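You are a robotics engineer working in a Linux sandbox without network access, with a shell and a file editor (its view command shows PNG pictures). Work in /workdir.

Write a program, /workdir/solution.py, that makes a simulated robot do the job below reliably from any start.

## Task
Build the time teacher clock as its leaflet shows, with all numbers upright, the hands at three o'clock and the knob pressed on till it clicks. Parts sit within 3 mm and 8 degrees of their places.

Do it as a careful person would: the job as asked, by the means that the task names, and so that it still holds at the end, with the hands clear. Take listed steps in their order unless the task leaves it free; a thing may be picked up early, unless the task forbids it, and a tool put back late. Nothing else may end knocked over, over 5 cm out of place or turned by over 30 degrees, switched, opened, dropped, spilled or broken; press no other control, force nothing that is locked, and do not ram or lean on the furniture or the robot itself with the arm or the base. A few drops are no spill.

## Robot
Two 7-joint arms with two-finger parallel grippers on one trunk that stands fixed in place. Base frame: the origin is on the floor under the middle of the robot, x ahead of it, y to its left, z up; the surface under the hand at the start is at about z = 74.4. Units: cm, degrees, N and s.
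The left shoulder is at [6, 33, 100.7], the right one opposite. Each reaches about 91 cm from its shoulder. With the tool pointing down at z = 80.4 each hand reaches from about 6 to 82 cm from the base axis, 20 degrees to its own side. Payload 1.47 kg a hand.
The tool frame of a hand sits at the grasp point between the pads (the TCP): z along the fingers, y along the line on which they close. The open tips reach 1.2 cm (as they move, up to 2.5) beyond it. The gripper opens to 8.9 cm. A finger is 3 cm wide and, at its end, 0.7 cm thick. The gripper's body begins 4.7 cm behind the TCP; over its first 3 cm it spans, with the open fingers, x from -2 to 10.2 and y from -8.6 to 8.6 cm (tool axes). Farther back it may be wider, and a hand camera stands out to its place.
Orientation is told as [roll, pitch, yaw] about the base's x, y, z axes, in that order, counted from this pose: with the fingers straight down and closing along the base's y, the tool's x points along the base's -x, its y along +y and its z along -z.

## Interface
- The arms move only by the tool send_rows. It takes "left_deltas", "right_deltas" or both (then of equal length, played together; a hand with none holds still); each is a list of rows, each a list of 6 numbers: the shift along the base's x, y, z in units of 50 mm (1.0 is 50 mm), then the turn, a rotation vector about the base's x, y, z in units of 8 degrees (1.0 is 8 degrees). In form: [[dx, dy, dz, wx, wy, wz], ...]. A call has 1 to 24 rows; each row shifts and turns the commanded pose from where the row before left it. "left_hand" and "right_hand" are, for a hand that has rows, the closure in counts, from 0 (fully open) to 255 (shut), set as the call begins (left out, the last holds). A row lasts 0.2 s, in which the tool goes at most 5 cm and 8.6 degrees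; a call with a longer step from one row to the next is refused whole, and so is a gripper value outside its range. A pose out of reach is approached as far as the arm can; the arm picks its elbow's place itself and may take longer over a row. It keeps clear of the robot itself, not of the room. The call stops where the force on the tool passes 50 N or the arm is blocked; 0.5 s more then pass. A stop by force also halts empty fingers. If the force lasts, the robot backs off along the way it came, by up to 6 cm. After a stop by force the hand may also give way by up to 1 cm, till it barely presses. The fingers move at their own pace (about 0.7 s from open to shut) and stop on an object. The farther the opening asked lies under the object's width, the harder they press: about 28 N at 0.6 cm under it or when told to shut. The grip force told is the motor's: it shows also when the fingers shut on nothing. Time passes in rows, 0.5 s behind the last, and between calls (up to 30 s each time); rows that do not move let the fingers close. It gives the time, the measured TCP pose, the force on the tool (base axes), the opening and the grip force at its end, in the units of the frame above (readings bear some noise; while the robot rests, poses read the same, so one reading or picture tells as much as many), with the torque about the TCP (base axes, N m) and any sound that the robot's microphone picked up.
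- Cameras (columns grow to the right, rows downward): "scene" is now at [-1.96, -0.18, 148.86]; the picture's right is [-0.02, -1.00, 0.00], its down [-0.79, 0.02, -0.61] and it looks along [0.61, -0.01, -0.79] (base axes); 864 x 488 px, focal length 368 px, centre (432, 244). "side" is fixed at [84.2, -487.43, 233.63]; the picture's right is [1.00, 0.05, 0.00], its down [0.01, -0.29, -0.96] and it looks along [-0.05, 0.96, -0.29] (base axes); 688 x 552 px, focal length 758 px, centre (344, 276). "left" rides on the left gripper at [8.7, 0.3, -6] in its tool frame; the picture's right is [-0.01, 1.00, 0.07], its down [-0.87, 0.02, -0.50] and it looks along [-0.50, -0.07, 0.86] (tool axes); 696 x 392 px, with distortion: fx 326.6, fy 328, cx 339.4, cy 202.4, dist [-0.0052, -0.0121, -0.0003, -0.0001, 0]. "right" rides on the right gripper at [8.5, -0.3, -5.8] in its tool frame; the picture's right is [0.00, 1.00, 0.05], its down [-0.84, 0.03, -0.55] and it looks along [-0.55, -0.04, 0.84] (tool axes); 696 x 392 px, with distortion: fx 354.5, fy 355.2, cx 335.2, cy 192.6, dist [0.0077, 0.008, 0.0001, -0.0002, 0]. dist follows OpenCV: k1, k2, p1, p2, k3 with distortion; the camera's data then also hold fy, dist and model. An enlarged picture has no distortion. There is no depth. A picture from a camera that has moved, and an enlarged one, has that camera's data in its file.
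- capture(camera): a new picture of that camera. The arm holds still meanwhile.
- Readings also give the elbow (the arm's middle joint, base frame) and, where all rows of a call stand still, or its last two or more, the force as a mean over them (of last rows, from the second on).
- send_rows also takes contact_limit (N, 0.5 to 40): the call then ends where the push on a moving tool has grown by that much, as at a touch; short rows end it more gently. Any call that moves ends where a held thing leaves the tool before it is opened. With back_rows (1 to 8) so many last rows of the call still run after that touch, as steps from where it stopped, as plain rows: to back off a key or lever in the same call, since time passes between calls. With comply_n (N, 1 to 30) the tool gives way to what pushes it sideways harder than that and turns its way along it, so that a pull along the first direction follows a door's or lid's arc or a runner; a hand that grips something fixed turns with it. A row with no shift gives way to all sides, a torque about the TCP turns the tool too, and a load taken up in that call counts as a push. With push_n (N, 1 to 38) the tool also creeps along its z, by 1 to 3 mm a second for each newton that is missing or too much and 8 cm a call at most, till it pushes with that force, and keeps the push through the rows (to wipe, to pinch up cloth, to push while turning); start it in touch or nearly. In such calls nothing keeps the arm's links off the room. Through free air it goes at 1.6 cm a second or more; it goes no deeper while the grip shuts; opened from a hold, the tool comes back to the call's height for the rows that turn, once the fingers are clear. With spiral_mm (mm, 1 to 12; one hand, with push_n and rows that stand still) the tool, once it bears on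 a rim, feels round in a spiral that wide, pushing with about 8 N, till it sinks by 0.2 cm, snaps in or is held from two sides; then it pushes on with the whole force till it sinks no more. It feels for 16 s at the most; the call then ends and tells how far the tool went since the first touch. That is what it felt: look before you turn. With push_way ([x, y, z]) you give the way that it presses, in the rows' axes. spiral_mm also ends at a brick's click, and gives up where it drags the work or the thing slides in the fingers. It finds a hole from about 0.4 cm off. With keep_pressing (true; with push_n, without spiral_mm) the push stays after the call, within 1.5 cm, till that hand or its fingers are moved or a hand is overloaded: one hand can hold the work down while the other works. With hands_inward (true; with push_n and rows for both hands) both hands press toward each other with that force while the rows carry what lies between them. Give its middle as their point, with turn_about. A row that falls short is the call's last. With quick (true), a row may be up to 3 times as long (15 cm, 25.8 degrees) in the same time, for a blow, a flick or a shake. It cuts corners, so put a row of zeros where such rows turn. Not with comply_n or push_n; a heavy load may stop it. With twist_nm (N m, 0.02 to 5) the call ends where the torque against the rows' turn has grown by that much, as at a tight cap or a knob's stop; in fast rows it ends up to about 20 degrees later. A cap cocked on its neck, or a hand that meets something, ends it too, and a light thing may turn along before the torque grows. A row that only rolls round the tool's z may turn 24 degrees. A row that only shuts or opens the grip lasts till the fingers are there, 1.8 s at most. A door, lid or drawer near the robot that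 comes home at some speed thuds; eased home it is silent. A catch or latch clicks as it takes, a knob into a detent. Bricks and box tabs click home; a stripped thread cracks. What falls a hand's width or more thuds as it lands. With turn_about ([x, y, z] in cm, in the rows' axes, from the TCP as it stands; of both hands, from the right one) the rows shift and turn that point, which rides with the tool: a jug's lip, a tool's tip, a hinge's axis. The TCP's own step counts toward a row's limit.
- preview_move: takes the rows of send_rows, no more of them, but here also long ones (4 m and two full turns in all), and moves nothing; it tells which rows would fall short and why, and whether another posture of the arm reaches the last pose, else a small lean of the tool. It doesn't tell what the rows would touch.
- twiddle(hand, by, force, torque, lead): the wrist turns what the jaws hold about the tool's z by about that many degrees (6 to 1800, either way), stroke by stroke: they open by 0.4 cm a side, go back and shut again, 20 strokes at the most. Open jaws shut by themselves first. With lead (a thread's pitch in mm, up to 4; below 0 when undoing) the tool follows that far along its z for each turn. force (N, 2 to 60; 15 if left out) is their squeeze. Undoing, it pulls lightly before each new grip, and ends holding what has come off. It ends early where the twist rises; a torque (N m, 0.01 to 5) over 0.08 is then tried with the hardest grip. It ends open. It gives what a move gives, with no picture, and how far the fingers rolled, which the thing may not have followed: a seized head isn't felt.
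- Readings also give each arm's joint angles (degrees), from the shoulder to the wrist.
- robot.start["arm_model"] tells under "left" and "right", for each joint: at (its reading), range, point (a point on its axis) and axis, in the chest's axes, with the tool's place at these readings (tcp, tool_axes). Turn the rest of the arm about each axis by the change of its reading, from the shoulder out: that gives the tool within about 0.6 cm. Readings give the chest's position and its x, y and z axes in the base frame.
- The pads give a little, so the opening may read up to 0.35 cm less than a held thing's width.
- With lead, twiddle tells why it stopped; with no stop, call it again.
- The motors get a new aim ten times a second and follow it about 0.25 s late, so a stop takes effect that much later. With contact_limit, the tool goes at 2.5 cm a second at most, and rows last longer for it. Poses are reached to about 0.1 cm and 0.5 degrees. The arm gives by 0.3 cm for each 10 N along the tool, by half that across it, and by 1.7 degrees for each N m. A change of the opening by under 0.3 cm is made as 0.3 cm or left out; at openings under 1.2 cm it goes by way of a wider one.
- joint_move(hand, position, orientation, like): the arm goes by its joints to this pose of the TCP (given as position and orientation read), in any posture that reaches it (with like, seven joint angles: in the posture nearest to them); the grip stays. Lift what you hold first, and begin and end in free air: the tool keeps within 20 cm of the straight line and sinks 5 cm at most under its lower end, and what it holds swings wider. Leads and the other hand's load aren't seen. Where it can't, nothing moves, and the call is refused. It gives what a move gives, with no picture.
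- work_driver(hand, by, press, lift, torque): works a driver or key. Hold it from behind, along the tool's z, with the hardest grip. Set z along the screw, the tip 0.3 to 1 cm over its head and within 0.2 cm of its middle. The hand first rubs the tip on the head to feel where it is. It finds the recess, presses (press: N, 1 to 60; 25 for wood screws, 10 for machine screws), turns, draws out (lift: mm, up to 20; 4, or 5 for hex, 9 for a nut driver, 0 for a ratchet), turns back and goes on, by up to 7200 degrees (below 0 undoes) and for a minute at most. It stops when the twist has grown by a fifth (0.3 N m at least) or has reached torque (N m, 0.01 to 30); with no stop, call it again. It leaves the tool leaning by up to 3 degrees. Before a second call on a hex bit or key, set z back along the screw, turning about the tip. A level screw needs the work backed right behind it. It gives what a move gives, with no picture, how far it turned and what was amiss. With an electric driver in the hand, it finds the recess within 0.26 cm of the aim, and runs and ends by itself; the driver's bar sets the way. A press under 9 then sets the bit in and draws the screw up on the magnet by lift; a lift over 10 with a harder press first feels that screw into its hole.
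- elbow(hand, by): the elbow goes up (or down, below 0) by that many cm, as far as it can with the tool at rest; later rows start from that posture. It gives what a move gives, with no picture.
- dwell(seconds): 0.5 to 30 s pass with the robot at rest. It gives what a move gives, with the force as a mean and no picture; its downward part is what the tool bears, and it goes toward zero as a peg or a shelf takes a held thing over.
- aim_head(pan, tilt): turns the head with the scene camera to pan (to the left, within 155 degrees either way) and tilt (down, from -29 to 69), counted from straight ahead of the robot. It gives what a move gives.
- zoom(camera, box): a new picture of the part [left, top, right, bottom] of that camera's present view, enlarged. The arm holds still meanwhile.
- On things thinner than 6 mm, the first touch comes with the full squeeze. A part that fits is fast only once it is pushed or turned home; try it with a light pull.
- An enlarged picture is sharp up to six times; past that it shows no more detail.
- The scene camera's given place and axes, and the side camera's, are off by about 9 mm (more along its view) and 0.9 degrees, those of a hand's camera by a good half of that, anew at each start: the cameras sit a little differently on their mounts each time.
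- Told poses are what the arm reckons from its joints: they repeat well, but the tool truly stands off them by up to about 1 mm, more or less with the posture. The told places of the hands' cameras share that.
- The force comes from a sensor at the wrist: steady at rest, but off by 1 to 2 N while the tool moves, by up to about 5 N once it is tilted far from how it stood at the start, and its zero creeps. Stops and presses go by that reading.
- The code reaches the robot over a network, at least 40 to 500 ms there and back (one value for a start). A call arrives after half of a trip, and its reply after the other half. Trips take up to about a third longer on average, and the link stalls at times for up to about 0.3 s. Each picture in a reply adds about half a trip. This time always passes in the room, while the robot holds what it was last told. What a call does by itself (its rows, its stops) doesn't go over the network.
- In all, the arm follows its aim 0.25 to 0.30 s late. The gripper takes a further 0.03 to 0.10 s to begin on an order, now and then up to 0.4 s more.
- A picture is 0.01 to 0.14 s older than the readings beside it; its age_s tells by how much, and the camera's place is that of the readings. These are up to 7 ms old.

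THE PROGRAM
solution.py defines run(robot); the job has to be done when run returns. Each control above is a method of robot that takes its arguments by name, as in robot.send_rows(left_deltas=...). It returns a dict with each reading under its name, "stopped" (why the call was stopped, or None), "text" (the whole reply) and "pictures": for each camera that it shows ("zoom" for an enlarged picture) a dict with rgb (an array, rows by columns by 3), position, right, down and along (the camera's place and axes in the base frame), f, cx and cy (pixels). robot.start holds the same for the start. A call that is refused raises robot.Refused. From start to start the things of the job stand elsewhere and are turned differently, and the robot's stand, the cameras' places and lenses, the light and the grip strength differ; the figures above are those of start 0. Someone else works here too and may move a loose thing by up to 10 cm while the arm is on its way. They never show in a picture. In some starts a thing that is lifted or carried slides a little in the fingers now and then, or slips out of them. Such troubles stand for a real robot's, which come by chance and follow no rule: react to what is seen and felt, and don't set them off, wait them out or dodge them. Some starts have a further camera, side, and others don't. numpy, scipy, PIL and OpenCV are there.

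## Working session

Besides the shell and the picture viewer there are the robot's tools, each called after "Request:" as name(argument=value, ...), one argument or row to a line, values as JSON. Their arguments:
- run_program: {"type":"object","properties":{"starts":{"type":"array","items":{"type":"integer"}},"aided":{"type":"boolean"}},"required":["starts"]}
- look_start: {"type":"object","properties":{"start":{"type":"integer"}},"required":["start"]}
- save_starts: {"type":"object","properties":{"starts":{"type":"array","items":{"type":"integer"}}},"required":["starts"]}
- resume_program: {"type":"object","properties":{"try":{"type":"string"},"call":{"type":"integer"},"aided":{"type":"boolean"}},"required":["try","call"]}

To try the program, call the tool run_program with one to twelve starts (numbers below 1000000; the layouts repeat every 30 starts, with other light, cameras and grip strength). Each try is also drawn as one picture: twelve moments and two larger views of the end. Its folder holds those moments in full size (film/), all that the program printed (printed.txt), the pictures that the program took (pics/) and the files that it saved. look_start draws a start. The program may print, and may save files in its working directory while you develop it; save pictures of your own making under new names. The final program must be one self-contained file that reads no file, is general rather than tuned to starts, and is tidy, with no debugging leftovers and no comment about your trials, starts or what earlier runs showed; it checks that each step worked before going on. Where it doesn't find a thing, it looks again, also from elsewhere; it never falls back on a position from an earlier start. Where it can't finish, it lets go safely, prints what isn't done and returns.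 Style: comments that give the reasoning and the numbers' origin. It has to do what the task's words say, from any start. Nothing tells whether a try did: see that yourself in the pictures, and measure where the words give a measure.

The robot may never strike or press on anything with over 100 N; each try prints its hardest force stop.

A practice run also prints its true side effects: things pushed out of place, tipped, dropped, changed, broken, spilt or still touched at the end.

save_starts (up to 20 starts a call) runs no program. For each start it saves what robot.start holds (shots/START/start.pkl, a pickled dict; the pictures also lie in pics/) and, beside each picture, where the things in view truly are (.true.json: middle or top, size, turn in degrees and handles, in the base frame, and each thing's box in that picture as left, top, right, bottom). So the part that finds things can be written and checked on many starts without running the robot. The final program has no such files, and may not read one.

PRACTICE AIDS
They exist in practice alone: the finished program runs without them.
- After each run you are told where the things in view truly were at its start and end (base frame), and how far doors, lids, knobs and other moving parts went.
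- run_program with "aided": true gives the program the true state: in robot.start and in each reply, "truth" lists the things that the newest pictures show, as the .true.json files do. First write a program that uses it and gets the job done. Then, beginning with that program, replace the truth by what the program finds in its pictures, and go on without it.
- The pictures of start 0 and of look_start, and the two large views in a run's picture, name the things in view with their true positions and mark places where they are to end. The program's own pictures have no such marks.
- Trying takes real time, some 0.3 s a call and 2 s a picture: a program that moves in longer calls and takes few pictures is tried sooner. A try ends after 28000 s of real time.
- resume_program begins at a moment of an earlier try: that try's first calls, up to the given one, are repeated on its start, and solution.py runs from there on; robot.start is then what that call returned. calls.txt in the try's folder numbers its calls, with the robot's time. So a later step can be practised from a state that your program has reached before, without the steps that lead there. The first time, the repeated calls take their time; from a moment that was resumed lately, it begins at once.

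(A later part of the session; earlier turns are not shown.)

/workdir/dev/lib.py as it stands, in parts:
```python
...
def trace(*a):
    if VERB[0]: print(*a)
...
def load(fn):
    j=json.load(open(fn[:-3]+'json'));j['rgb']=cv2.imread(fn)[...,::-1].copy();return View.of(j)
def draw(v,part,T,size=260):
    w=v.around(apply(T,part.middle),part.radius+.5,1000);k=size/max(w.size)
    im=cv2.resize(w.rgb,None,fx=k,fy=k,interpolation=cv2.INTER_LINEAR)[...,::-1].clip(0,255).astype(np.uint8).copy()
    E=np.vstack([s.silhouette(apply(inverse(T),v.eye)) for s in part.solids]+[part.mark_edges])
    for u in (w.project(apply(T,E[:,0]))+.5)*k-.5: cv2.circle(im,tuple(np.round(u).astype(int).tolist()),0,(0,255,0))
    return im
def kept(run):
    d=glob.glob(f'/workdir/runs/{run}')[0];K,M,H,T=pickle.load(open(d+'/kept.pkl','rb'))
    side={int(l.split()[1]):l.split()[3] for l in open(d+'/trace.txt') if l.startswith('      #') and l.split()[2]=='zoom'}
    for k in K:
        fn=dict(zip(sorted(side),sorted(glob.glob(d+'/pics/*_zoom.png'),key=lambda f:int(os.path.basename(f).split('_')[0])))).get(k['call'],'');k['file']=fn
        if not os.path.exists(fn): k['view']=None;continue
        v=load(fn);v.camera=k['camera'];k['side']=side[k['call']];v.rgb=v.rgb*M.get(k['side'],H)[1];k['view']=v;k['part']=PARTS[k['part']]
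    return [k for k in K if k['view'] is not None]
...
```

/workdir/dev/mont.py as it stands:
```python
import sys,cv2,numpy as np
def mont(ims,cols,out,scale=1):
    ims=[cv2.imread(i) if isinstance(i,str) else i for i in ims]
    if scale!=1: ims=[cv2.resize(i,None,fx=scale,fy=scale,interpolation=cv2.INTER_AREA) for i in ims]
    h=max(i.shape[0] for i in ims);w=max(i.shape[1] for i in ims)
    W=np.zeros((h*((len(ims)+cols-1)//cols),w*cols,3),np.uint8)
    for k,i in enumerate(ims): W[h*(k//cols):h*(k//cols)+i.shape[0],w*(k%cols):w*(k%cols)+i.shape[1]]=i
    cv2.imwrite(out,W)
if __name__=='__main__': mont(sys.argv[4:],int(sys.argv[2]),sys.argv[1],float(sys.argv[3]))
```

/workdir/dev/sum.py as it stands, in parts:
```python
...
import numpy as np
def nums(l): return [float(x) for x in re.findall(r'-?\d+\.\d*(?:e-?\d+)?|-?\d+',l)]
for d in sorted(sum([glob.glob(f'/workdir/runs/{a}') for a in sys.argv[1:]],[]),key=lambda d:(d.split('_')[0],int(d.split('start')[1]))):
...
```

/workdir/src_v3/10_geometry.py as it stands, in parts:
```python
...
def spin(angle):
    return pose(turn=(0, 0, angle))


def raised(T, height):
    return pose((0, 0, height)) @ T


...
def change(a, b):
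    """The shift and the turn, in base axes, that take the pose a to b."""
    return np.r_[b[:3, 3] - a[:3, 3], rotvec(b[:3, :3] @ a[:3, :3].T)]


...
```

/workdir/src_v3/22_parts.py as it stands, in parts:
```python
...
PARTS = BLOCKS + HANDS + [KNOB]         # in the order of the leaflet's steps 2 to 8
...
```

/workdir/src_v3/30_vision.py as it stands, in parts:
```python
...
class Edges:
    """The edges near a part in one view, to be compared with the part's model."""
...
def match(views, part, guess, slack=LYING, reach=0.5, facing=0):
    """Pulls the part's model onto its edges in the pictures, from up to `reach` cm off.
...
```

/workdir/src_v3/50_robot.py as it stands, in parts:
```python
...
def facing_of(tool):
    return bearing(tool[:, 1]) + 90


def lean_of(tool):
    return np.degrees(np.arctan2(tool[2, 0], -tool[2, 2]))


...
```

```bash
cd /workdir && cat > dev/pic.py <<'E'
from lib import *
def zoomfile(run,call):
    d=glob.glob(f'/workdir/runs/{run}')[0]
    side={int(l.split()[1]):l.split()[3] for l in open(d+'/trace.txt') if l.startswith('      #') and l.split()[2]=='zoom'}
    return dict(zip(sorted(side),sorted(glob.glob(d+'/pics/*_zoom.png'),key=lambda f:int(os.path.basename(f).split('_')[0]))))[max(c for c in side if c<=call)]
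if __name__=='__main__':
    cols=int(sys.argv[1]);sc=float(sys.argv[2])
    ims=[cv2.resize(cv2.imread(zoomfile(a.split(':')[0],int(a.split(':')[1]))),None,fx=sc,fy=sc,interpolation=cv2.INTER_AREA) for a in sys.argv[3:]]
    mont(ims,cols,'/workdir/pics/a.png')
E
cd dev && python3 pic.py 2 0.75 018_start11:277 018_start11:435 018_start3:622 018_start13:290 018_start3:429 018_start3:498; python3 -c "
import cv2;print(cv2.imread('/workdir/pics/a.png').shape)"
```

```text
(876, 1044, 3)
```

View /workdir/pics/a.png

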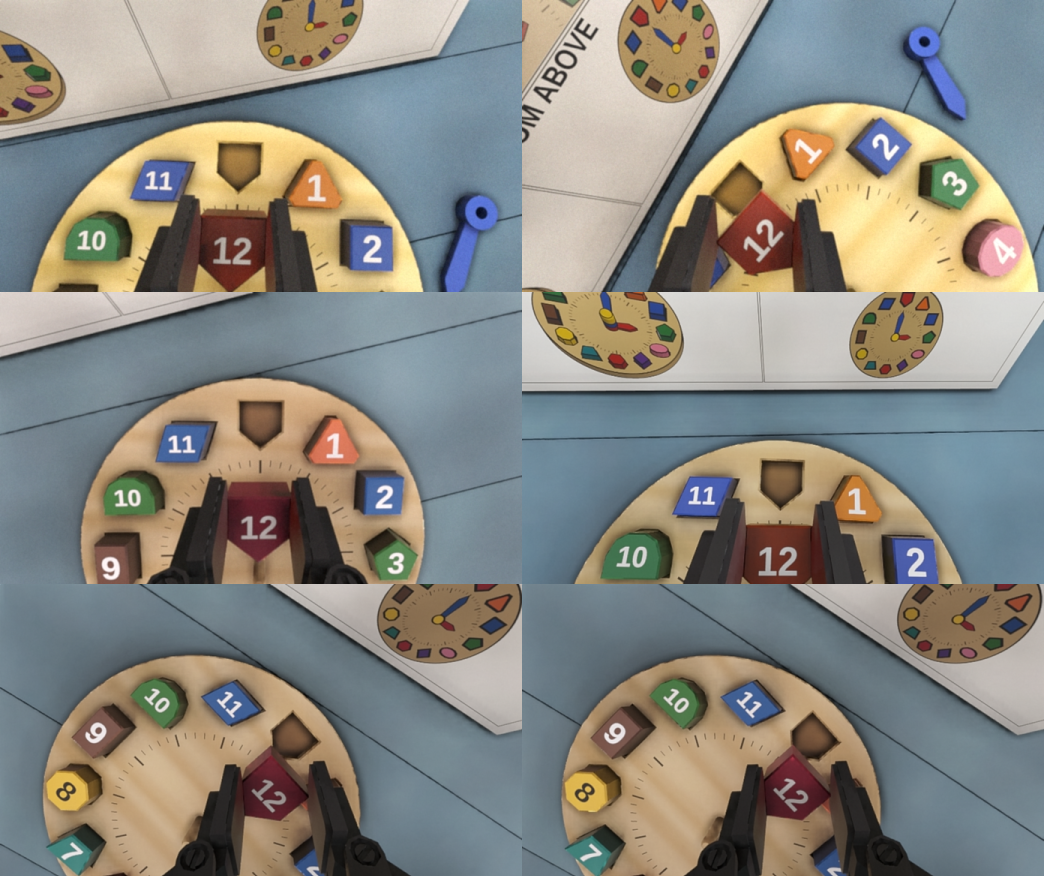

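```bash
cd /workdir && awk '/# 296 /{p=1} /# 745 /{p=0} p' runs/018_start3/trace.txt | grep -v '^      #' | grep -v 'confirm number [1-9] \|confirm number 10\|survey' | cut -c1-150; cd dev; cat > t1.py <<'E'
from lib import *
K=[k for k in kept('018_start3') if k['tag']=='jaws' and k['call']>280]
mont([draw(k['view'],k['part'],k['pose'],380) for k in K[:8]],4,'/workdir/pics/a.png')
print([(k['call'],k['side']) for k in K])
E
python3 t1.py
```

```text
  look 0.86 [ 0.05 -0.01  0.42]
  grip 2.4 2.4 21.7
  face 27 [-0.06 -0.02  0.03  0.2 ]
  jaws 0.84 [-0.18 -0.02 -0.35  0.01  3.08  0.01]
  sunk [ 0.08  0.17  0.39  0.22 -0.31  0.27] 0.7
  rubbed [ 0.12  0.17  0.39  0.39 -0.13  0.26] [-3.4, -1.0, 6.5]
  face 27 [-0.01  0.02  0.01 -0.02]
  confirm number 11 block 0.77 [-0.3  -0.24 -1.31]
  face 44 [ 0.04 -0.02  0.03 -0.29]
  confirm number 11 block 0.8 [ 0.14  0.35 -2.07]
  examine number 11 block [77.7  4.9 75.8] 0.85 (array([77.98,  5.28, 75.04]), 22, -112)
  plan right lean 45 cost 0.68 [ 70. -21.] ('RESCUE', 'number 11 block', 9)
  look 0.87 [-0.09  0.07  0.34]
  grip 2.4 2.67 28.2
  face 8 [-0.02 -0.    0.    0.42]
  confirm number 11 block 0.0 [-0.15 -0.61 -4.52]
  examine number 11 block [ 70.  -21.   74.8] 0.9 (array([ 70.09, -20.93,  73.46]), 0, 144)
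  plan right lean 37 cost 2.39  
  look 0.94 [-0.02  0.02  0.02]
  grip 2.4 2.4 21.7
TROUBLE the right arm was stopped (right hand): the held thing left the tool; the commanded pose is now the measured one
  face 59 [-0.05  0.05  0.01 -0.11]
number 11 block
  plan right lean 37 cost 2.51  
  look 0.89 [ 0.05 -0.03  0.07]
  grip 2.4 2.4 22.2
  face 26 [ 0.03 -0.01 -0.03  0.  ]
  jaws 0.92 [-0.15 -0.   -0.36  0.    2.85  0.01]
  sunk [ 0.07 -0.03  0.23  0.08  0.06 -0.38] 0.2
  face 27 [ 0.01  0.   -0.01  0.  ]
  confirm number 11 block 0.83 [0.02 0.06 0.28]
number 12 block
  plan right lean 0 cost 2.0 [ 70. -18.] 
  look 0.96 [ 0.04 -0.04  0.66]
  grip 2.92 2.9 21.9
  plan right lean 22 cost 1.84  
  look 0.85 [ 0.01  0.02 -0.36]
  grip 3.4 3.39 22.0
  face 34 [-0.01  0.03  0.01  0.02]
  jaws 0.73 [-0.52  0.01 -0.07 -0.   12.68  0.01]
  sunk [-0.05 -0.01  0.63 -0.08 -0.18  0.19] -0.4
  rubbed [ 0.01  0.06  0.64 -0.02 -0.61  0.18] [-2.2, 0.5, 4.8]
  rubbed [-0.18 -0.02  0.56 -0.18 -0.01  0.19] [-8.9, -2.4, 6.2]
  face 34 [ 0.   -0.03 -0.    0.04]
  jaws 0.78 [-0.16 -0.02 -0.35  0.01  1.1   0.03]
  sunk [0.02 0.02 0.29 0.34 0.06 0.13] -0.5
  face 27 [ 0.01 -0.01  0.01  0.01]
  confirm number 12 block 0.0 [0.22 0.1  0.59]
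  face 54 [ 0.   -0.02  0.02  0.04]
  confirm number 12 block 0.16 [-0.3   0.04 -4.48]
  examine number 12 block [77.2 -0.1 75.8] 0.9 (array([77.69,  0.08, 75.39]), 35, -106)
  plan right lean 30 cost 0.33 [ 70. -18.] ('RESCUE', 'number 12 block', 5)
  look 0.91 [0.02 0.02 0.37]
  grip 3.48 3.54 27.4
  face 18 [ 0.06  0.01 -0.02 -0.08]
  confirm number 12 block 0.03 [  0.69   0.4  -10.54]
  examine number 12 block [ 70.  -18.   74.7] 0.96 (array([ 70.05, -18.03,  73.45]), 0, -119)
  plan right lean 22 cost 1.84  
  look 0.79 [-0.03 -0.02 -0.96]
  grip 3.4 3.39 19.9
  face 34 [-0.04  0.05 -0.02  0.03]
  jaws 0.77 [-0.53 -0.01 -0.4   0.01 11.04  0.02]
  sunk [-0.02  0.1   0.34 -0.14  0.09  0.15] -0.4
  rubbed [ 0.    0.14  0.33 -0.06 -0.22  0.19] [-4.2, -0.4, 5.3]
  face 27 [-0.03 -0.03  0.02  0.02]
  confirm number 12 block 0.01 [0.31 0.13 1.91]
  face 54 [ 0.03 -0.01  0.05  0.05]
  confirm number 12 block 0.59 [-0.25  0.03  1.03]
  examine number 12 block [77.2 -0.1 75.8] 0.87 (array([77.69,  0.01, 75.29]), 27, -108)
  plan right lean 30 cost 0.33 [ 70. -18.] ('RESCUE', 'number 12 block', 4)
  look 0.91 [-0.03 -0.04  0.36]
  grip 3.56 3.62 28.0
  face 18 [ 0.01 -0.02 -0.03 -0.09]
  confirm number 12 block 0.02 [  1.04   1.18 -11.67]
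  examine number 12 block [ 70.  -18.   74.7] 0.95 (array([ 70.02, -17.92,  73.47]), 1, -117)
  plan right lean 22 cost 1.84  
  look 0.78 [ 0.   -0.02 -0.14]
  grip 3.4 3.39 21.7
  face 34 [-0.03  0.04 -0.04  0.04]
  jaws 0.74 [-0.6  -0.   -0.39  0.01 11.21  0.02]
  sunk [-0.03  0.02  0.31 -0.41 -0.11  0.21] -0.5
  face 28 [ 0.01 -0.01 -0.   -0.01]
  confirm number 12 block 0.01 [0.32 0.13 2.38]
  face 54 [-0.02  0.    0.07  0.05]
  confirm number 12 block 0.59 [-0.26 -0.    0.9 ]
  examine number 12 block [77.2 -0.1 75.8] 0.85 (array([77.65, -0.01, 75.3 ]), 26, -108)
  plan left lean 30 cost 0.41 [73. 24.] ('RESCUE', 'number 12 block', 4)
  look 0.9 [ 0.09 -0.08 -0.26]
  grip 3.52 3.53 27.5
  face 20 [-0.    0.05 -0.05 -0.44]
  confirm number 12 block 0.0 [0. 0. 0.]
  examine number 12 block [73.  24.  74.7] 0.97 (array([73.14, 23.99, 73.44]), 2, -129)
  plan left lean 22 cost 1.98  
  look 0.98 [-0.05 -0.05  1.16]
  grip 2.92 2.9 22.5
TROUBLE the face is not where it was
  face 59 [-0.03 -0.03  0.02  0.42]
  confirm number 11 block 0.78 [-0.02  0.06  0.13]
number 12 block
  plan left lean 22 cost 2.08  
  look 0.98 [ 0.04 -0.07  0.51]
  grip 2.88 2.9 22.0
TROUBLE the face is not where it was
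  face 59 [-0.01 -0.01  0.01 -0.  ]
  confirm number 11 block 0.8 [-0.03  0.06  0.37]
number 12 block
  plan left lean 22 cost 2.4  
  look 0.98 [ 0.03 -0.06  0.4 ]
  grip 2.88 2.9 21.7
TROUBLE the face is not where it was
  face 59 [-0.01  0.01  0.01  0.  ]
  confirm number 11 block 0.8 [-0.03  0.06  0.28]
number 12 block
  plan left lean 30 cost 2.54  
  look 0.93 [ 0.05 -0.08  0.89]
  grip 3.4 3.39 22.2
  face 28 [ 0.15 -0.05 -0.07 -0.2 ]
  jaws 0.83 [-0.3   0.01 -0.38 -0.01  5.61 -0.03]
  sunk [ 0.14  0.05  0.43 -0.34 -0.2  -0.33] 0.6
  rubbed [ 0.22  0.03  0.42 -0.2  -0.32 -0.01] [-0.7, -0.5, 4.5]
  face 25 [ 0.02  0.01 -0.03  0.09]
  confirm number 12 block 0.81 [-0.13 -0.   -1.14]
short hand
  plan right lean 8 cost 1.12  
  look 0.9 [ 0.07 -0.06 -0.58]
  touch -0.33
  grip 2.4 2.4 20.6
  face 45 [-0.1   0.01  0.03  0.06]
  jaws 0.78 [-0.22 -0.   -0.35 -0.    2.23  0.62]
  sunk [-0.02 -0.11  2.49 -0.37  0.23 -0.05] -0.5
  rubbed [-0.04 -0.11  1.79  0.13  0.15 -0.04] [-4.0, -2.5, 5.9]
  rubbed [-0.04 -0.12  1.69  0.13  0.15 -0.04] [-3.5, -2.0, 4.9]
  face 49 [-0.01  0.04 -0.01  0.01]
  confirm short hand 0.72 [ 0.02  0.04 -0.14]
long hand
  plan left lean 0 cost 0.55  
[(285, 'left'), (305, 'right'), (395, 'right'), (429, 'right'), (439, 'right'), (498, 'right'), (558, 'right'), (713, 'left'), (736, 'right'), (758, 'left'), (776, 'left')]
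```

View /workdir/pics/a.png

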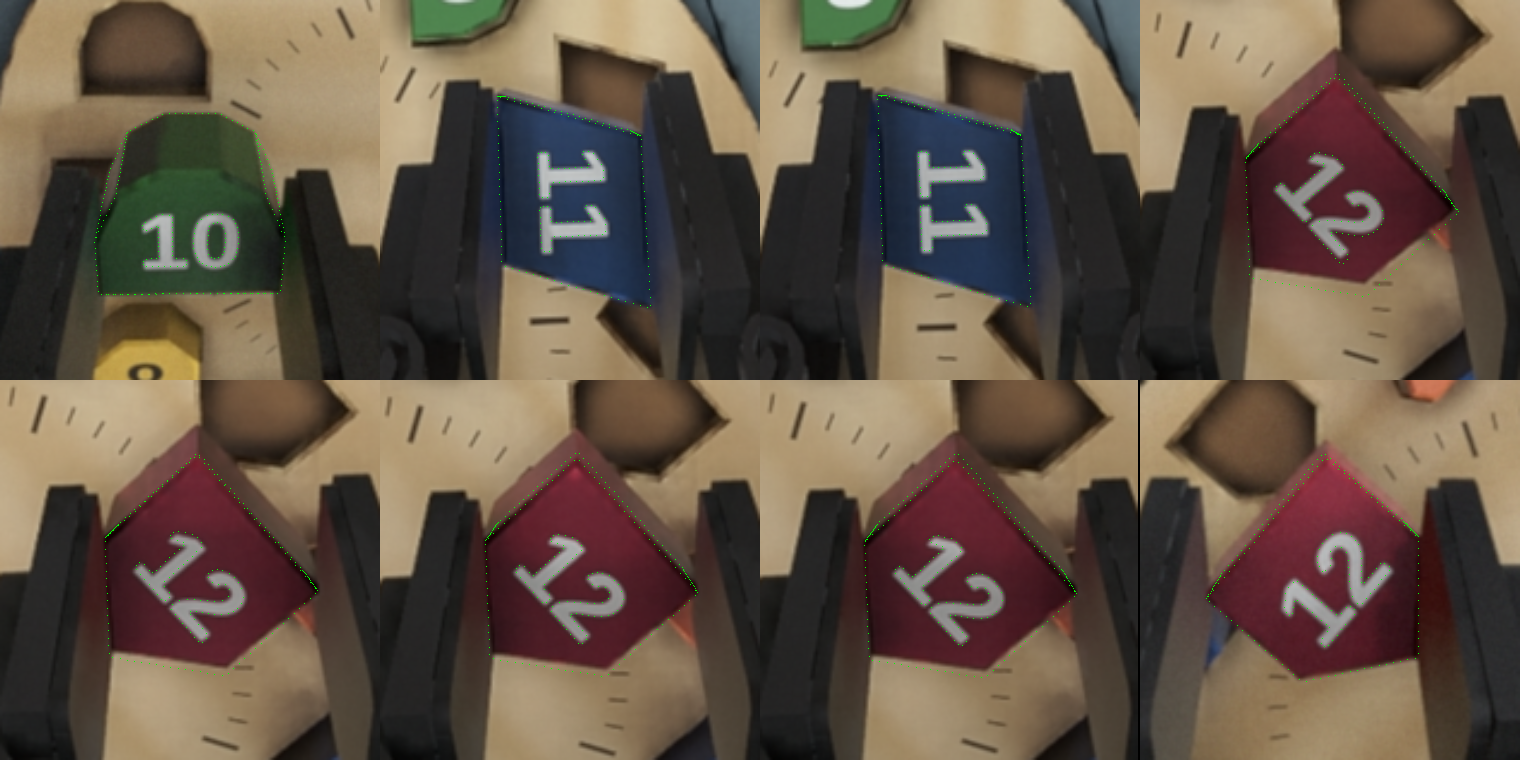

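```bash
cd /workdir/dev && cat > t2.py <<'E'
from lib import *
import lib,re
_off=Edges.offsets
MODE=[0]
def offsets(self,T,span):
    p,a,o,c,l=_off(self,T,span)
    if MODE[0] and PULL[0]: c=c*(l==1)
    return p,a,o,c,l
PULL=[0]
_pull=Edges.pull
def pull(self,*a):
    PULL[0]=1;r=_pull(self,*a);PULL[0]=0;return r
Edges.offsets=offsets;Edges.pull=pull
rows=[]
for d in sorted(glob.glob('/workdir/runs/01[78]_*')):
    run=os.path.basename(d)
    L=open(d+'/trace.txt').read().split('\n')
    for k in kept(run):
        if k['tag']!='jaws': continue
        i=[j for j,l in enumerate(L) if l.startswith(f"      # {k['call']} ")][0]
        sunk=[l for l in L[i:i+12] if l.startswith('  sunk')]
        sz=float(re.findall(r'-?\d+\.\d*',sunk[0])[2]) if sunk else np.nan
        part,tool,held,view=k['part'],k['tool'],k['held'],k['view']
        lv=spin(-facing_of(tool))
        old=change(lv@tool@held,lv@k['pose'])
        MODE[0]=part.kind!='knob'
        a=max(match([view],part,raised(tool@held,-s),(1,1,1,.01,.01,5 if part.kind!='knob' else .01),facing=facing_of(tool),reach=.3) for s in (0,.4))
        b=max(match([view],part,raised(tool@held,-s),(.001,1,1,.01,.01,5 if part.kind!='knob' else .01),facing=facing_of(tool),reach=.3) for s in (0,.4))
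        rows.append((PARTS.index(part),run,k['call'],k['side'][0],round(lean_of(tool)),old[[0,2,4]].round(2),change(lv@tool@held,lv@a.pose)[[0,1,2,5]].round(2),change(lv@tool@held,lv@b.pose)[[2]].round(2),round(b.score,2),sz))
pickle.dump(rows,open('/tmp/rows.pkl','wb'))
for r in sorted(rows,key=lambda r:(r[0],r[4])): print(r[0]+1,r[1][9:],*r[3:])
E
time python3 t2.py | sed 's/0\././g; s/  */ /g' > /tmp/t2.txt; wc /tmp/t2.txt; awk '$1==2||$1==4||$1==8||$1==9||$1==12' /tmp/t2.txt
```

```text
  215  3201 12962 /tmp/t2.txt
2 0 l 0 [-.01 -.08 -.4 ] [ .04 . -.02 -.14] [-.05] .82 -.07
2 15 r 0 [-.02 -.07 -1. ] [-.14 -.01 -.13 -.27] [-.01] .73 -.08
2 2 r 0 [-.09 -.06 -.24] [-.02 .02 .02 .55] [.03] .78 .57
2 1 r 0 [ .01 -.05 -.62] [-.03 .02 -.05 -.23] [-.03] .75 .57
2 10 r 0 [-.18 -.15 -.46] [ .06 -.04 .08 . ] [.03] .84 .36
2 12 r 0 [ .02 -.09 -1.96] [.07 .05 .03 .12] [-.03] .78 -.04
2 4 r 0 [-.05 -.09 -.74] [ .03 .03 .01 -.01] [-.01] .75 .49
2 9 r 0 [-.18 -.16 -.62] [-.03 -.03 .02 .12] [.05] .78 .44
2 13 l 8 [-.03 -.04 -.37] [ .01 .02 .04 -.49] [.03] .85 .42
2 5 l 8 [-.12 -.3 -1.61] [.07 .05 .05 .31] [-.03] .74 -.19
2 7 l 8 [-.13 -.23 -1.05] [ .02 . .02 -.04] [-.01] .79 .28
2 8 l 15 [ .02 -.44 -2.62] [-.11 .03 -.46 -.45] [-.3] .59 .51
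2 11 r 15 [-.11 -.25 -1.57] [-.03 .03 -.04 -.35] [.] .65 -.2
2 3 l 15 [-.12 -.26 -.28] [ .09 .06 .1 -.09] [-.02] .82 .35
4 15 l 0 [ .08 -.05 -.72] [ . -. -.09 .36] [-.09] .49 -.03
4 2 l 0 [. .01 .22] [-.01 . . .32] [.01] .66 -.02
4 1 l 0 [-.13 -.18 -1.01] [-.1 .02 -.12 -.28] [-.03] .48 .43
4 10 r 0 [-.12 -.16 -.99] [-.12 -. -.11 -.62] [.] .57 -.2
4 11 r 0 [ . -.04 -.53] [-.05 .01 -.06 -.04] [-.02] .65 -.05
4 12 r 0 [-.19 -.15 -.2 ] [-.12 .02 -.06 -.41] [.05] .54 nan
4 13 r 0 [ .08 -.04 -1.1 ] [-.06 .04 -.13 .3 ] [-.07] .55 -.01
4 3 l 0 [-.17 -.2 -.62] [-.09 -.03 -.1 -.38] [-.02] .67 -.22
4 4 r 0 [ .02 -. -.85] [-.03 -.01 -.01 .38] [.02] .65 -.04
4 5 l 0 [ .06 -.04 -.92] [-.02 .01 -.08 .19] [-.06] .55 .02
4 7 l 0 [-.17 -.17 -.2 ] [-.08 -.01 -.06 .04] [.01] .66 .56
4 9 r 0 [-.11 -.15 -1.13] [-.13 -.01 -.11 .12] [-.] .68 -.16
4 8 r 15 [-.09 .02 -.17] [-.07 .03 .06 .02] [.16] .81 -.03
4 0 r 22 [ .02 -.06 -.23] [-.04 . -.15 .22] [-.08] .75 -.01
8 0 r 0 [ .03 -.05 -1.09] [-. . -.04 .07] [-.04] .74 -.0
8 15 l 0 [-.15 -.14 -.58] [-.05 -. -.02 .2 ] [.02] .66 -.17
8 2 l 0 [ .04 -.01 -.31] [-.04 -.03 -.06 -.12] [-.03] .6 -.03
8 10 l 0 [-.1 -.15 -.63] [-.01 .03 -.04 .47] [-.04] .56 .5
8 12 l 0 [-.07 -.17 -.77] [-.03 .01 -.1 -.06] [-.07] .67 .45
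8 13 l 0 [-.01 -.01 -.61] [-.05 .01 -.02 .37] [.02] .69 -.0
8 3 l 0 [-.04 -.45 -.53] [-.12 .01 -.5 -.17] [-.39] .73 -.0
8 4 r 0 [-.18 -.15 -.92] [-.14 -. -.08 -.14] [.04] .56 .47
8 5 l 0 [-.2 -.17 -.64] [-.15 . -.09 .11] [.05] .65 -.18
8 9 l 0 [-.14 -.12 -.55] [-.06 .02 -.04 -.28] [.01] .62 .5
8 11 l 8 [-.13 -.16 -1.09] [-.1 .02 -.08 -.57] [.03] .58 -.17
8 7 r 15 [-.01 -.07 -1.06] [-.06 -. -.09 -.26] [-.01] .68 .5
8 1 r 22 [ .03 -.38 -.41] [ .07 -.04 -.27 .01] [-.41] .58 -.09
8 8 r 30 [ .07 -.04 -.34] [ .04 .03 -.06 .12] [-.18] .58 -.05
9 0 r 0 [ .01 -.04 -.92] [.04 .01 .02 .13] [-.01] .73 -.02
9 2 r 0 [-.03 -. -.27] [ .13 -. .15 .06] [.04] .77 -.06
9 8 l 0 [-.09 . -.58] [.03 .03 .13 .17] [.1] .75 .59
9 1 l 0 [-.2 -.16 -.18] [-. .02 .03 -.26] [.03] .73 .48
9 10 l 0 [-.02 -. -.77] [.09 .03 .11 .17] [.04] .83 -.02
9 11 l 0 [-.01 -.02 -1. ] [ .06 .03 .08 -.02] [.03] .65 -.05
9 12 l 0 [ .02 -.01 -.87] [ .08 .01 .08 -.18] [.01] .82 -.03
9 13 l 0 [-.06 -.02 -.62] [ .04 -. .08 -.19] [.05] .77 -.05
9 3 l 0 [ .06 -.01 -.68] [ .22 .05 .17 -.09] [-.02] .76 .49
9 4 r 0 [-.05 -.02 -.87] [ .07 .01 .11 -.15] [.06] .8 -.01
9 5 l 0 [ .01 -.02 -.95] [.1 .02 .1 .27] [.01] .8 -.04
9 15 l 8 [ .07 -.02 -.01] [.17 .01 .1 .13] [-.09] .78 -.04
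9 9 l 8 [-.25 -.16 -.27] [-. . .12 -.12] [.12] .79 -.16
9 7 r 15 [-.04 -.05 -1.22] [.02 .01 .11 .13] [.08] .89 -.03
12 0 l 0 [-.01 .09 -4.33] [-.52 .06 -.19 -.6 ] [.26] .51 -.01
12 15 r 0 [-.11 -.16 -1.19] [-.14 -.01 -.14 .09] [-.02] .65 -.13
12 2 l 0 [-.08 -.17 -2.49] [-.09 -.03 -.09 .47] [-.02] .68 -.09
12 1 l 0 [-.04 -.04 -1.46] [-.2 .01 -.11 -.37] [.05] .8 .01
12 7 r 0 [-.05 -.03 -.97] [-.13 .02 -.06 .3 ] [.04] .84 -.04
12 9 r 0 [-.15 -.13 -1.25] [-.17 -.01 -.1 .11] [.05] .87 -.06
12 10 l 8 [-.08 -.07 -.37] [-.11 .01 -.09 -.18] [.04] .85 .47
12 12 r 8 [-.04 -.09 -1.15] [-.11 -.01 -.12 .12] [.02] .78 -.05
12 5 l 8 [-.16 -.23 -.47] [-.12 .01 -.14 .35] [.01] .78 -.2
12 8 l 15 [-.02 -.06 -.19] [-.06 -.02 -.11 .54] [-.02] .79 .52
12 13 l 15 [-.16 -.16 -.67] [-.15 .02 -.1 .15] [.11] .78 .37
12 4 l 15 [-.07 -.2 -.52] [-.09 -.01 -.2 .17] [-.06] .81 -.16
12 3 r 22 [-.52 -.07 12.68] [-.07 .02 -.21 .22] [-.07] .85 .63
12 3 r 22 [-.16 -.35 1.1 ] [-.21 -.04 -.47 1.34] [-.03] .69 .29
12 3 r 22 [-.53 -.4 11.04] [-.01 -.02 -.16 .13] [-.14] .86 .34
12 3 r 22 [-.6 -.39 11.21] [-.09 -.01 -.22 .27] [-.01] .83 .31
12 3 l 30 [-.3 -.38 5.61] [-.02 .02 -.12 -1.22] [-.07] .76 .43
12 11 l 37 [-.19 -.09 4.37] [-.03 .02 -.13 -.15] [-.] .68 .46
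real	0m29.279s
user	0m28.572s
sys	0m1.599s
```

```bash
cd /workdir/dev && python3 - <<'E' | sed 's/0\././g; s/  */ /g'
import pickle,numpy as np
np.set_printoptions(suppress=True)
R=pickle.load(open('/tmp/rows.pkl','rb'))
for r in sorted(R,key=lambda r:(r[1],r[2])):
    if r[0]<12 and (abs(r[7][0])>.13 or abs(r[6][1])>.07 or abs(r[6][3])>1): print(r[0]+1,r[1],*r[2:])
print()
for p in range(15):
    Q=[r for r in R if r[0]==p and abs(r[7][0])<.2]
    if Q: print(p+1,len(Q),np.median([r[6] for r in Q],0).round(2),np.std([r[6] for r in Q],0).round(2),np.median([r[7] for r in Q]).round(2),np.std([r[7] for r in Q]).round(2),'caught',sum(r[9]>.25 for r in Q))
for r in sorted(R,key=lambda r:(r[0],r[4])):
    if r[0]>=12: print(r[0]+1,r[1][9:],*r[3:])
E
```

```text
1 017_start0 102 l 0 [ .08 -.25 .34] [ .43 -.02 .08 .44] [-.3] .72 -.12
12 017_start0 335 l 0 [-.01 .09 -4.33] [-.52 .06 -.19 -.6 ] [.26] .51 -.01
2 017_start8 128 l 15 [ .02 -.44 -2.62] [-.11 .03 -.46 -.45] [-.3] .59 .51
4 017_start8 169 r 15 [-.09 .02 -.17] [-.07 .03 .06 .02] [.16] .81 -.03
8 017_start8 275 r 30 [ .07 -.04 -.34] [ .04 .03 -.06 .12] [-.18] .58 -.05
11 017_start8 346 l 8 [-.05 -.39 -1.43] [-.06 .01 -.32 .2 ] [-.26] .75 .55
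8 018_start1 200 r 22 [ .03 -.38 -.41] [ .07 -.04 -.27 .01] [-.41] .58 -.09
10 018_start1 237 l 0 [-.12 -.36 1.3 ] [ .04 -.02 -.23 .47] [-.27] .64 -.13
5 018_start12 163 r 0 [-.02 -.46 .03] [ .14 .03 -.3 .31] [-.44] .82 .54
3 018_start13 119 r 8 [-.2 -.25 .87] [.12 .08 .07 .13] [-.06] .72 .45
11 018_start13 262 l 15 [-.05 -.33 -.85] [ . -.02 -.21 .2 ] [-.21] .85 -.22
6 018_start3 198 r 0 [ .02 -.5 -.74] [ .07 -.01 -.41 .16] [-.48] .89 -.03
8 018_start3 234 l 0 [-.04 -.45 -.53] [-.12 .01 -.5 -.17] [-.39] .73 -.0
12 018_start3 439 r 22 [-.16 -.35 1.1 ] [-.21 -.04 -.47 1.34] [-.03] .69 .29
12 018_start3 498 r 22 [-.53 -.4 11.04] [-.01 -.02 -.16 .13] [-.14] .86 .34
12 018_start3 713 l 30 [-.3 -.38 5.61] [-.02 .02 -.12 -1.22] [-.07] .76 .43
1 018_start4 71 l 30 [ .03 -.26 -1.04] [ .08 -.02 .01 .02] [-.2] .78 .25
10 018_start5 243 l 15 [-.2 -.32 -.5 ] [-.12 -.04 -.13 1.01] [.07] .75 .22
11 018_start5 260 l 0 [-.03 -.06 -1.04] [-.05 -.01 -.04 1.01] [.01] .72 -.09
5 018_start9 157 l 8 [-.02 -.3 -.29] [ .13 .04 -.12 -.08] [-.26] .87 -.09

1 12 [-.03 -.02 . .02] [.05 .03 .05 .39] .02 .04 caught 2
2 13 [ .02 .02 .02 -.04] [.06 .03 .06 .27] -.01 .03 caught 8
3 14 [.04 . .05 .12] [.05 .03 .03 .25] .0 .05 caught 5
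4 14 [-.06 . -.08 .08] [.04 .02 .06 .31] -.01 .06 caught 2
5 12 [.06 .01 .08 .22] [.03 .03 .04 .22] .01 .04 caught 7
6 13 [ .03 -.01 .05 .28] [.04 .02 .03 .23] .02 .04 caught 0
7 14 [-.03 . .01 .12] [.05 .02 .04 .21] .02 .03 caught 2
8 12 [-.05 . -.06 .01] [.05 .02 .03 .28] .0 .06 caught 5
9 14 [.06 .01 .11 .02] [.06 .01 .04 .16] .04 .05 caught 3
10 13 [-.17 .01 -.16 -.02] [.04 .02 .04 .36] .03 .04 caught 3
11 13 [-.07 -.01 -.06 .19] [.06 .02 .04 .31] .05 .05 caught 5
12 17 [-.11 -.01 -.12 .15] [.06 .02 .09 .49] -.01 .06 caught 9
13 9 [.06 .02 .02 . ] [.12 .06 .1 . ] -.05 .07 caught 1
14 6 [.01 .06 .01 . ] [.05 .07 .04 . ] -.02 .08 caught 0
15 12 [-.32 . -.38 . ] [.19 .03 .2 . ] -.11 .07 caught 1
13 0 r 0 [-.03 -. -.71] [-.08 -.02 -.03 . ] [.05] .4 -.02
13 15 r 0 [-.02 -.01 .31] [-.19 -.1 -.07 . ] [.06] .25 -.04
13 2 r 0 [ .02 -.02 -.12] [ .31 -.04 -.54 -. ] [-.86] .25 -.05
13 8 l 0 [ .01 -.02 -.42] [ .11 .04 .06 -. ] [-.06] .46 -.06
13 1 l 0 [-.16 -.33 .98] [-.13 -.06 .46 . ] [.56] .26 -.29
13 10 r 0 [ .02 -.01 .34] [-.32 -.07 .4 -. ] [.66] .21 -.04
13 12 l 0 [ .01 -.01 -.51] [ .06 .03 .02 -. ] [-.04] .7 -.0
13 4 l 0 [-.03 -.01 -.49] [-.15 -.14 .01 . ] [-.77] .19 -.0
13 7 l 0 [ .07 -.01 .33] [-.02 .11 .01 . ] [-.04] .5 -.0
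13 9 r 0 [ .01 -.03 -.78] [-.11 .08 -.49 -. ] [-.41] .23 -.01
13 3 r 8 [-.22 -.35 2.23] [.06 .02 .04 . ] [-.05] .54 2.49
13 5 r 15 [ .05 -.02 .35] [ .04 -.02 -.04 . ] [-.12] .76 .04
13 11 r 22 [ .04 -.02 .14] [.17 .06 .22 . ] [-.14] .48 -.01
13 13 l 22 [ .04 -.03 .57] [ .2 -.03 .24 -. ] [-.12] .39 -.04
14 0 l -15 [ .02 -.03 -.23] [ .14 -.14 -.45 -. ] [-.55] .13 -.01
14 15 r 0 [-.01 -.02 -.12] [-.1 -.11 .11 -. ] [.18] .29 -.06
14 2 l 0 [-.05 -.03 .91] [ .03 .1 .02 -. ] [-.03] .18 -.07
14 8 l 0 [ .01 -.02 .83] [ .04 .07 -.02 . ] [-.03] .19 -.06
14 1 l 0 [ .02 -.03 -.25] [ .31 -.03 -.54 . ] [-.84] .21 -.02
14 10 l 0 [-.04 -.01 .06] [ .3 .06 -.47 -. ] [-.74] .23 -.12
14 11 r 0 [-.01 -. .08] [-.06 .1 .04 -. ] [.] .73 -.05
14 12 r 0 [ .01 -.04 .08] [ .01 -.02 -.02 . ] [-.9] .28 -.03
14 13 l 0 [ .02 -.02 .18] [-.32 -.01 .33 -. ] [-.81] .2 -.04
14 3 l 0 [-.05 -.02 .13] [ .05 -.31 -.07 . ] [-.8] .09 -.03
14 4 l 0 [ .01 -.03 -.1 ] [ .26 .02 -.58 -. ] [-.84] .11 -.03
14 5 l 0 [ .01 -.04 -.05] [ . .02 -. -. ] [-.01] .6 -.03
14 7 r 0 [-.03 -.03 -.38] [-.26 -.01 .39 -. ] [.59] .38 -.08
14 9 l 15 [-.01 -.02 .15] [ .02 .06 -. . ] [-.03] .74 -.02
15 0 r 0 [ .05 -.03 .05] [-.5 -.04 -.38 -. ] [-.04] .59 1.06
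15 1 r 0 [-.21 -.32 .02] [-.33 -.01 -.37 -. ] [-.13] .52 -.16
15 10 r 0 [-.27 -.3 .04] [-.46 . -.41 . ] [-.08] .44 -.09
15 12 l 0 [-.18 -.33 .02] [-.34 .04 -.44 -. ] [-.15] .49 -.09
15 13 l 0 [-.28 -.28 .02] [ .28 -.11 .45 -. ] [.24] .45 -.16
15 4 l 0 [-.2 -.33 .01] [-.37 .02 -.43 -. ] [-.17] .51 -.1
15 5 l 0 [-.17 -.36 .01] [-.35 -.01 -.49 . ] [-.2] .62 -.17
15 7 r 0 [-.22 -.31 .04] [-.36 -.01 -.38 -. ] [-.13] .57 -.13
15 9 r 0 [-.19 -.32 .03] [-.31 -.05 -.38 -. ] [-.16] .52 -.08
15 11 l 8 [-.17 -.35 .02] [ .06 -.08 .08 -. ] [-.] .47 -.13
15 3 l 15 [-.15 -.36 .04] [-.15 -. -.35 . ] [-.16] .67 -.23
15 8 r 22 [ .04 . -.12] [-.15 -. -.2 -. ] [.04] .6 .14
15 2 l 30 [ .01 -.39 . ] [.09 .04 .19 . ] [-.05] .39 -.18
15 15 r 37 [ .04 -.01 -. ] [-.06 .01 -.23 . ] [-.02] .63 .18
```

```bash
cd /workdir/dev && cat > t3.py <<'E'
from lib import *
import re
rows=[];ims=[]
for d in sorted(glob.glob('/workdir/runs/01[5678]_*')):
    run=os.path.basename(d)
    if not os.path.exists(d+'/kept.pkl'): continue
    try: K=kept(run)
    except Exception as e: print(run,e); continue
    for k in K:
        if k['tag']!='jaws' or 'held' not in k: continue
        part,tool,held,view=k['part'],k['tool'],k['held'],k['view']
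        lv=spin(-facing_of(tool));f=facing_of(tool)
        yaw={'block':.2,'hand':5,'knob':.01}[part.kind]
        a=max(match([view],part,raised(tool@held,-s),(.01,.02,.3,.1,.1,yaw),facing=f) for s in (0,.4))
        b=match([view],part,a.pose,(.15,.02,.15,.1,3,yaw),facing=f)
        rows.append((PARTS.index(part),run,k['call'],k['side'][0],round(lean_of(tool)),change(lv@tool@held,lv@a.pose)[[0,1,2,5]].round(2),round(a.score,2),change(lv@tool@held,lv@b.pose)[[0,2,4]].round(2),round(b.score,2)))
        if b.score-a.score>.12: ims+=[draw(view,part,a.pose,300),draw(view,part,b.pose,300)];print(rows[-1])
pickle.dump(rows,open('/tmp/rows.pkl','wb'))
mont(ims[:20],4,'/workdir/pics/a.png')
R=rows
for p in range(15):
    Q=[r for r in R if r[0]==p and abs(r[5][2])<.2]
    if Q: print(p+1,len(Q),np.median([r[5] for r in Q],0).round(2),np.std([r[5] for r in Q],0).round(2),'score',min(r[6] for r in Q),np.median([r[6] for r in Q]),'slid',[(r[5][2],r[6]) for r in R if r[0]==p and abs(r[5][2])>=.2])
E
python3 t3.py | sed 's/0\././g; s/  */ /g; s/np.float64//g'
```

```text
(7, '015_start0', 204, 'r', 37, array([-. , .05, -.11, .01]), (.27), array([-.04, -.2 , -.7 ]), (.61))
(1, '015_start16', 86, 'r', 0, array([-. , -.04, -.01, -.03]), (.74), array([-.07, -.11, -.66]), (.88))
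(4, '015_start16', 139, 'r', 0, array([-. , .04, -.03, .03]), (.64), array([-.01, -.06, -.8 ]), (.8))
(6, '015_start16', 173, 'r', 0, array([-. , -.04, .02, -.03]), (.61), array([-.1 , -.06, .06]), (.8))
(10, '015_start16', 244, 'l', 0, array([-. , -.04, .05, -.03]), (.63), array([-.01, .01, -1.31]), (.79))
(9, '015_start2', 295, 'l', 0, array([-. , .06, -.06, -.02]), (.5), array([-.01, -.09, -1.97]), (.75))
(0, '015_start6', 67, 'r', 0, array([-. , .04, .02, .01]), (.54), array([-.06, -.03, -.57]), (.69))
(11, '017_start0', 335, 'l', 0, array([-. , -.01, .18, -. ]), (.49), array([ .03, .13, -4.43]), (.85))
(9, '018_start11', 229, 'r', 15, array([-. , .01, -.03, -. ]), (.55), array([-.02, -.13, -2.47]), (.7))
(11, '018_start11', 435, 'l', 37, array([-. , .01, -.02, .02]), (.7), array([-.15, -.13, 3.17]), (.85))
(10, '018_start3', 305, 'r', 37, array([-.01, -.01, -.08, .01]), (.68), array([-.17, -.16, 3.54]), (.82))
(13, '018_start3', 758, 'l', 0, array([-. , . , -.01, .31]), (.67), array([-.08, -.07, .33]), (.8))
(1, '018_start5', 85, 'l', 8, array([-. , .02, -.09, .01]), (.77), array([-.07, -.22, -1.49]), (.9))
1 16 [ . . -.01 -.01] [. .02 .04 .01] score .54 .835 slid [((-.31), (.75)), ((-.2), (.79))]
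2 17 [ . .01 -.03 . ] [. .02 .04 .01] score .74 .79 slid [((-.38), (.7))]
3 18 [ . . -.03 . ] [. .02 .06 .01] score .61 .795 slid []
4 17 [ . .01 -.02 . ] [. .02 .06 .01] score .46 .64 slid []
5 16 [ . . -.02 .01] [. .02 .05 .02] score .53 .745 slid [((-.44), (.82)), ((-.27), (.84))]
6 17 [. . .01 . ] [. .02 .04 .01] score .69 .78 slid [((-.5), (.89))]
7 17 [. . .02 . ] [. .01 .03 .01] score .54 .82 slid [((-.29), (.8)), ((-.38), (.79))]
8 16 [ . . -.02 . ] [. .02 .05 .01] score .27 .585 slid [((-.42), (.58)), ((-.4), (.72))]
9 18 [. .01 .02 . ] [. .01 .05 .02] score .68 .785 slid []
10 16 [ . . -.02 . ] [. .02 .05 .01] score .5 .71 slid [((-.28), (.65))]
11 17 [. . . .] [. .01 .07 .02] score .6 .79 slid [((-.29), (.75)), ((-.23), (.83))]
12 21 [ . . -.01 .01] [. .01 .07 .02] score .49 .77 slid []
13 17 [ . . -.03 .29] [. .01 .05 2.84] score .57 .79 slid []
14 17 [ . . -.02 .22] [. .01 .03 1.91] score .63 .7 slid []
15 15 [ . . -.09 . ] [. .01 .06 . ] score .39 .51 slid [((.22), (.45)), ((-.2), (.49))]
```

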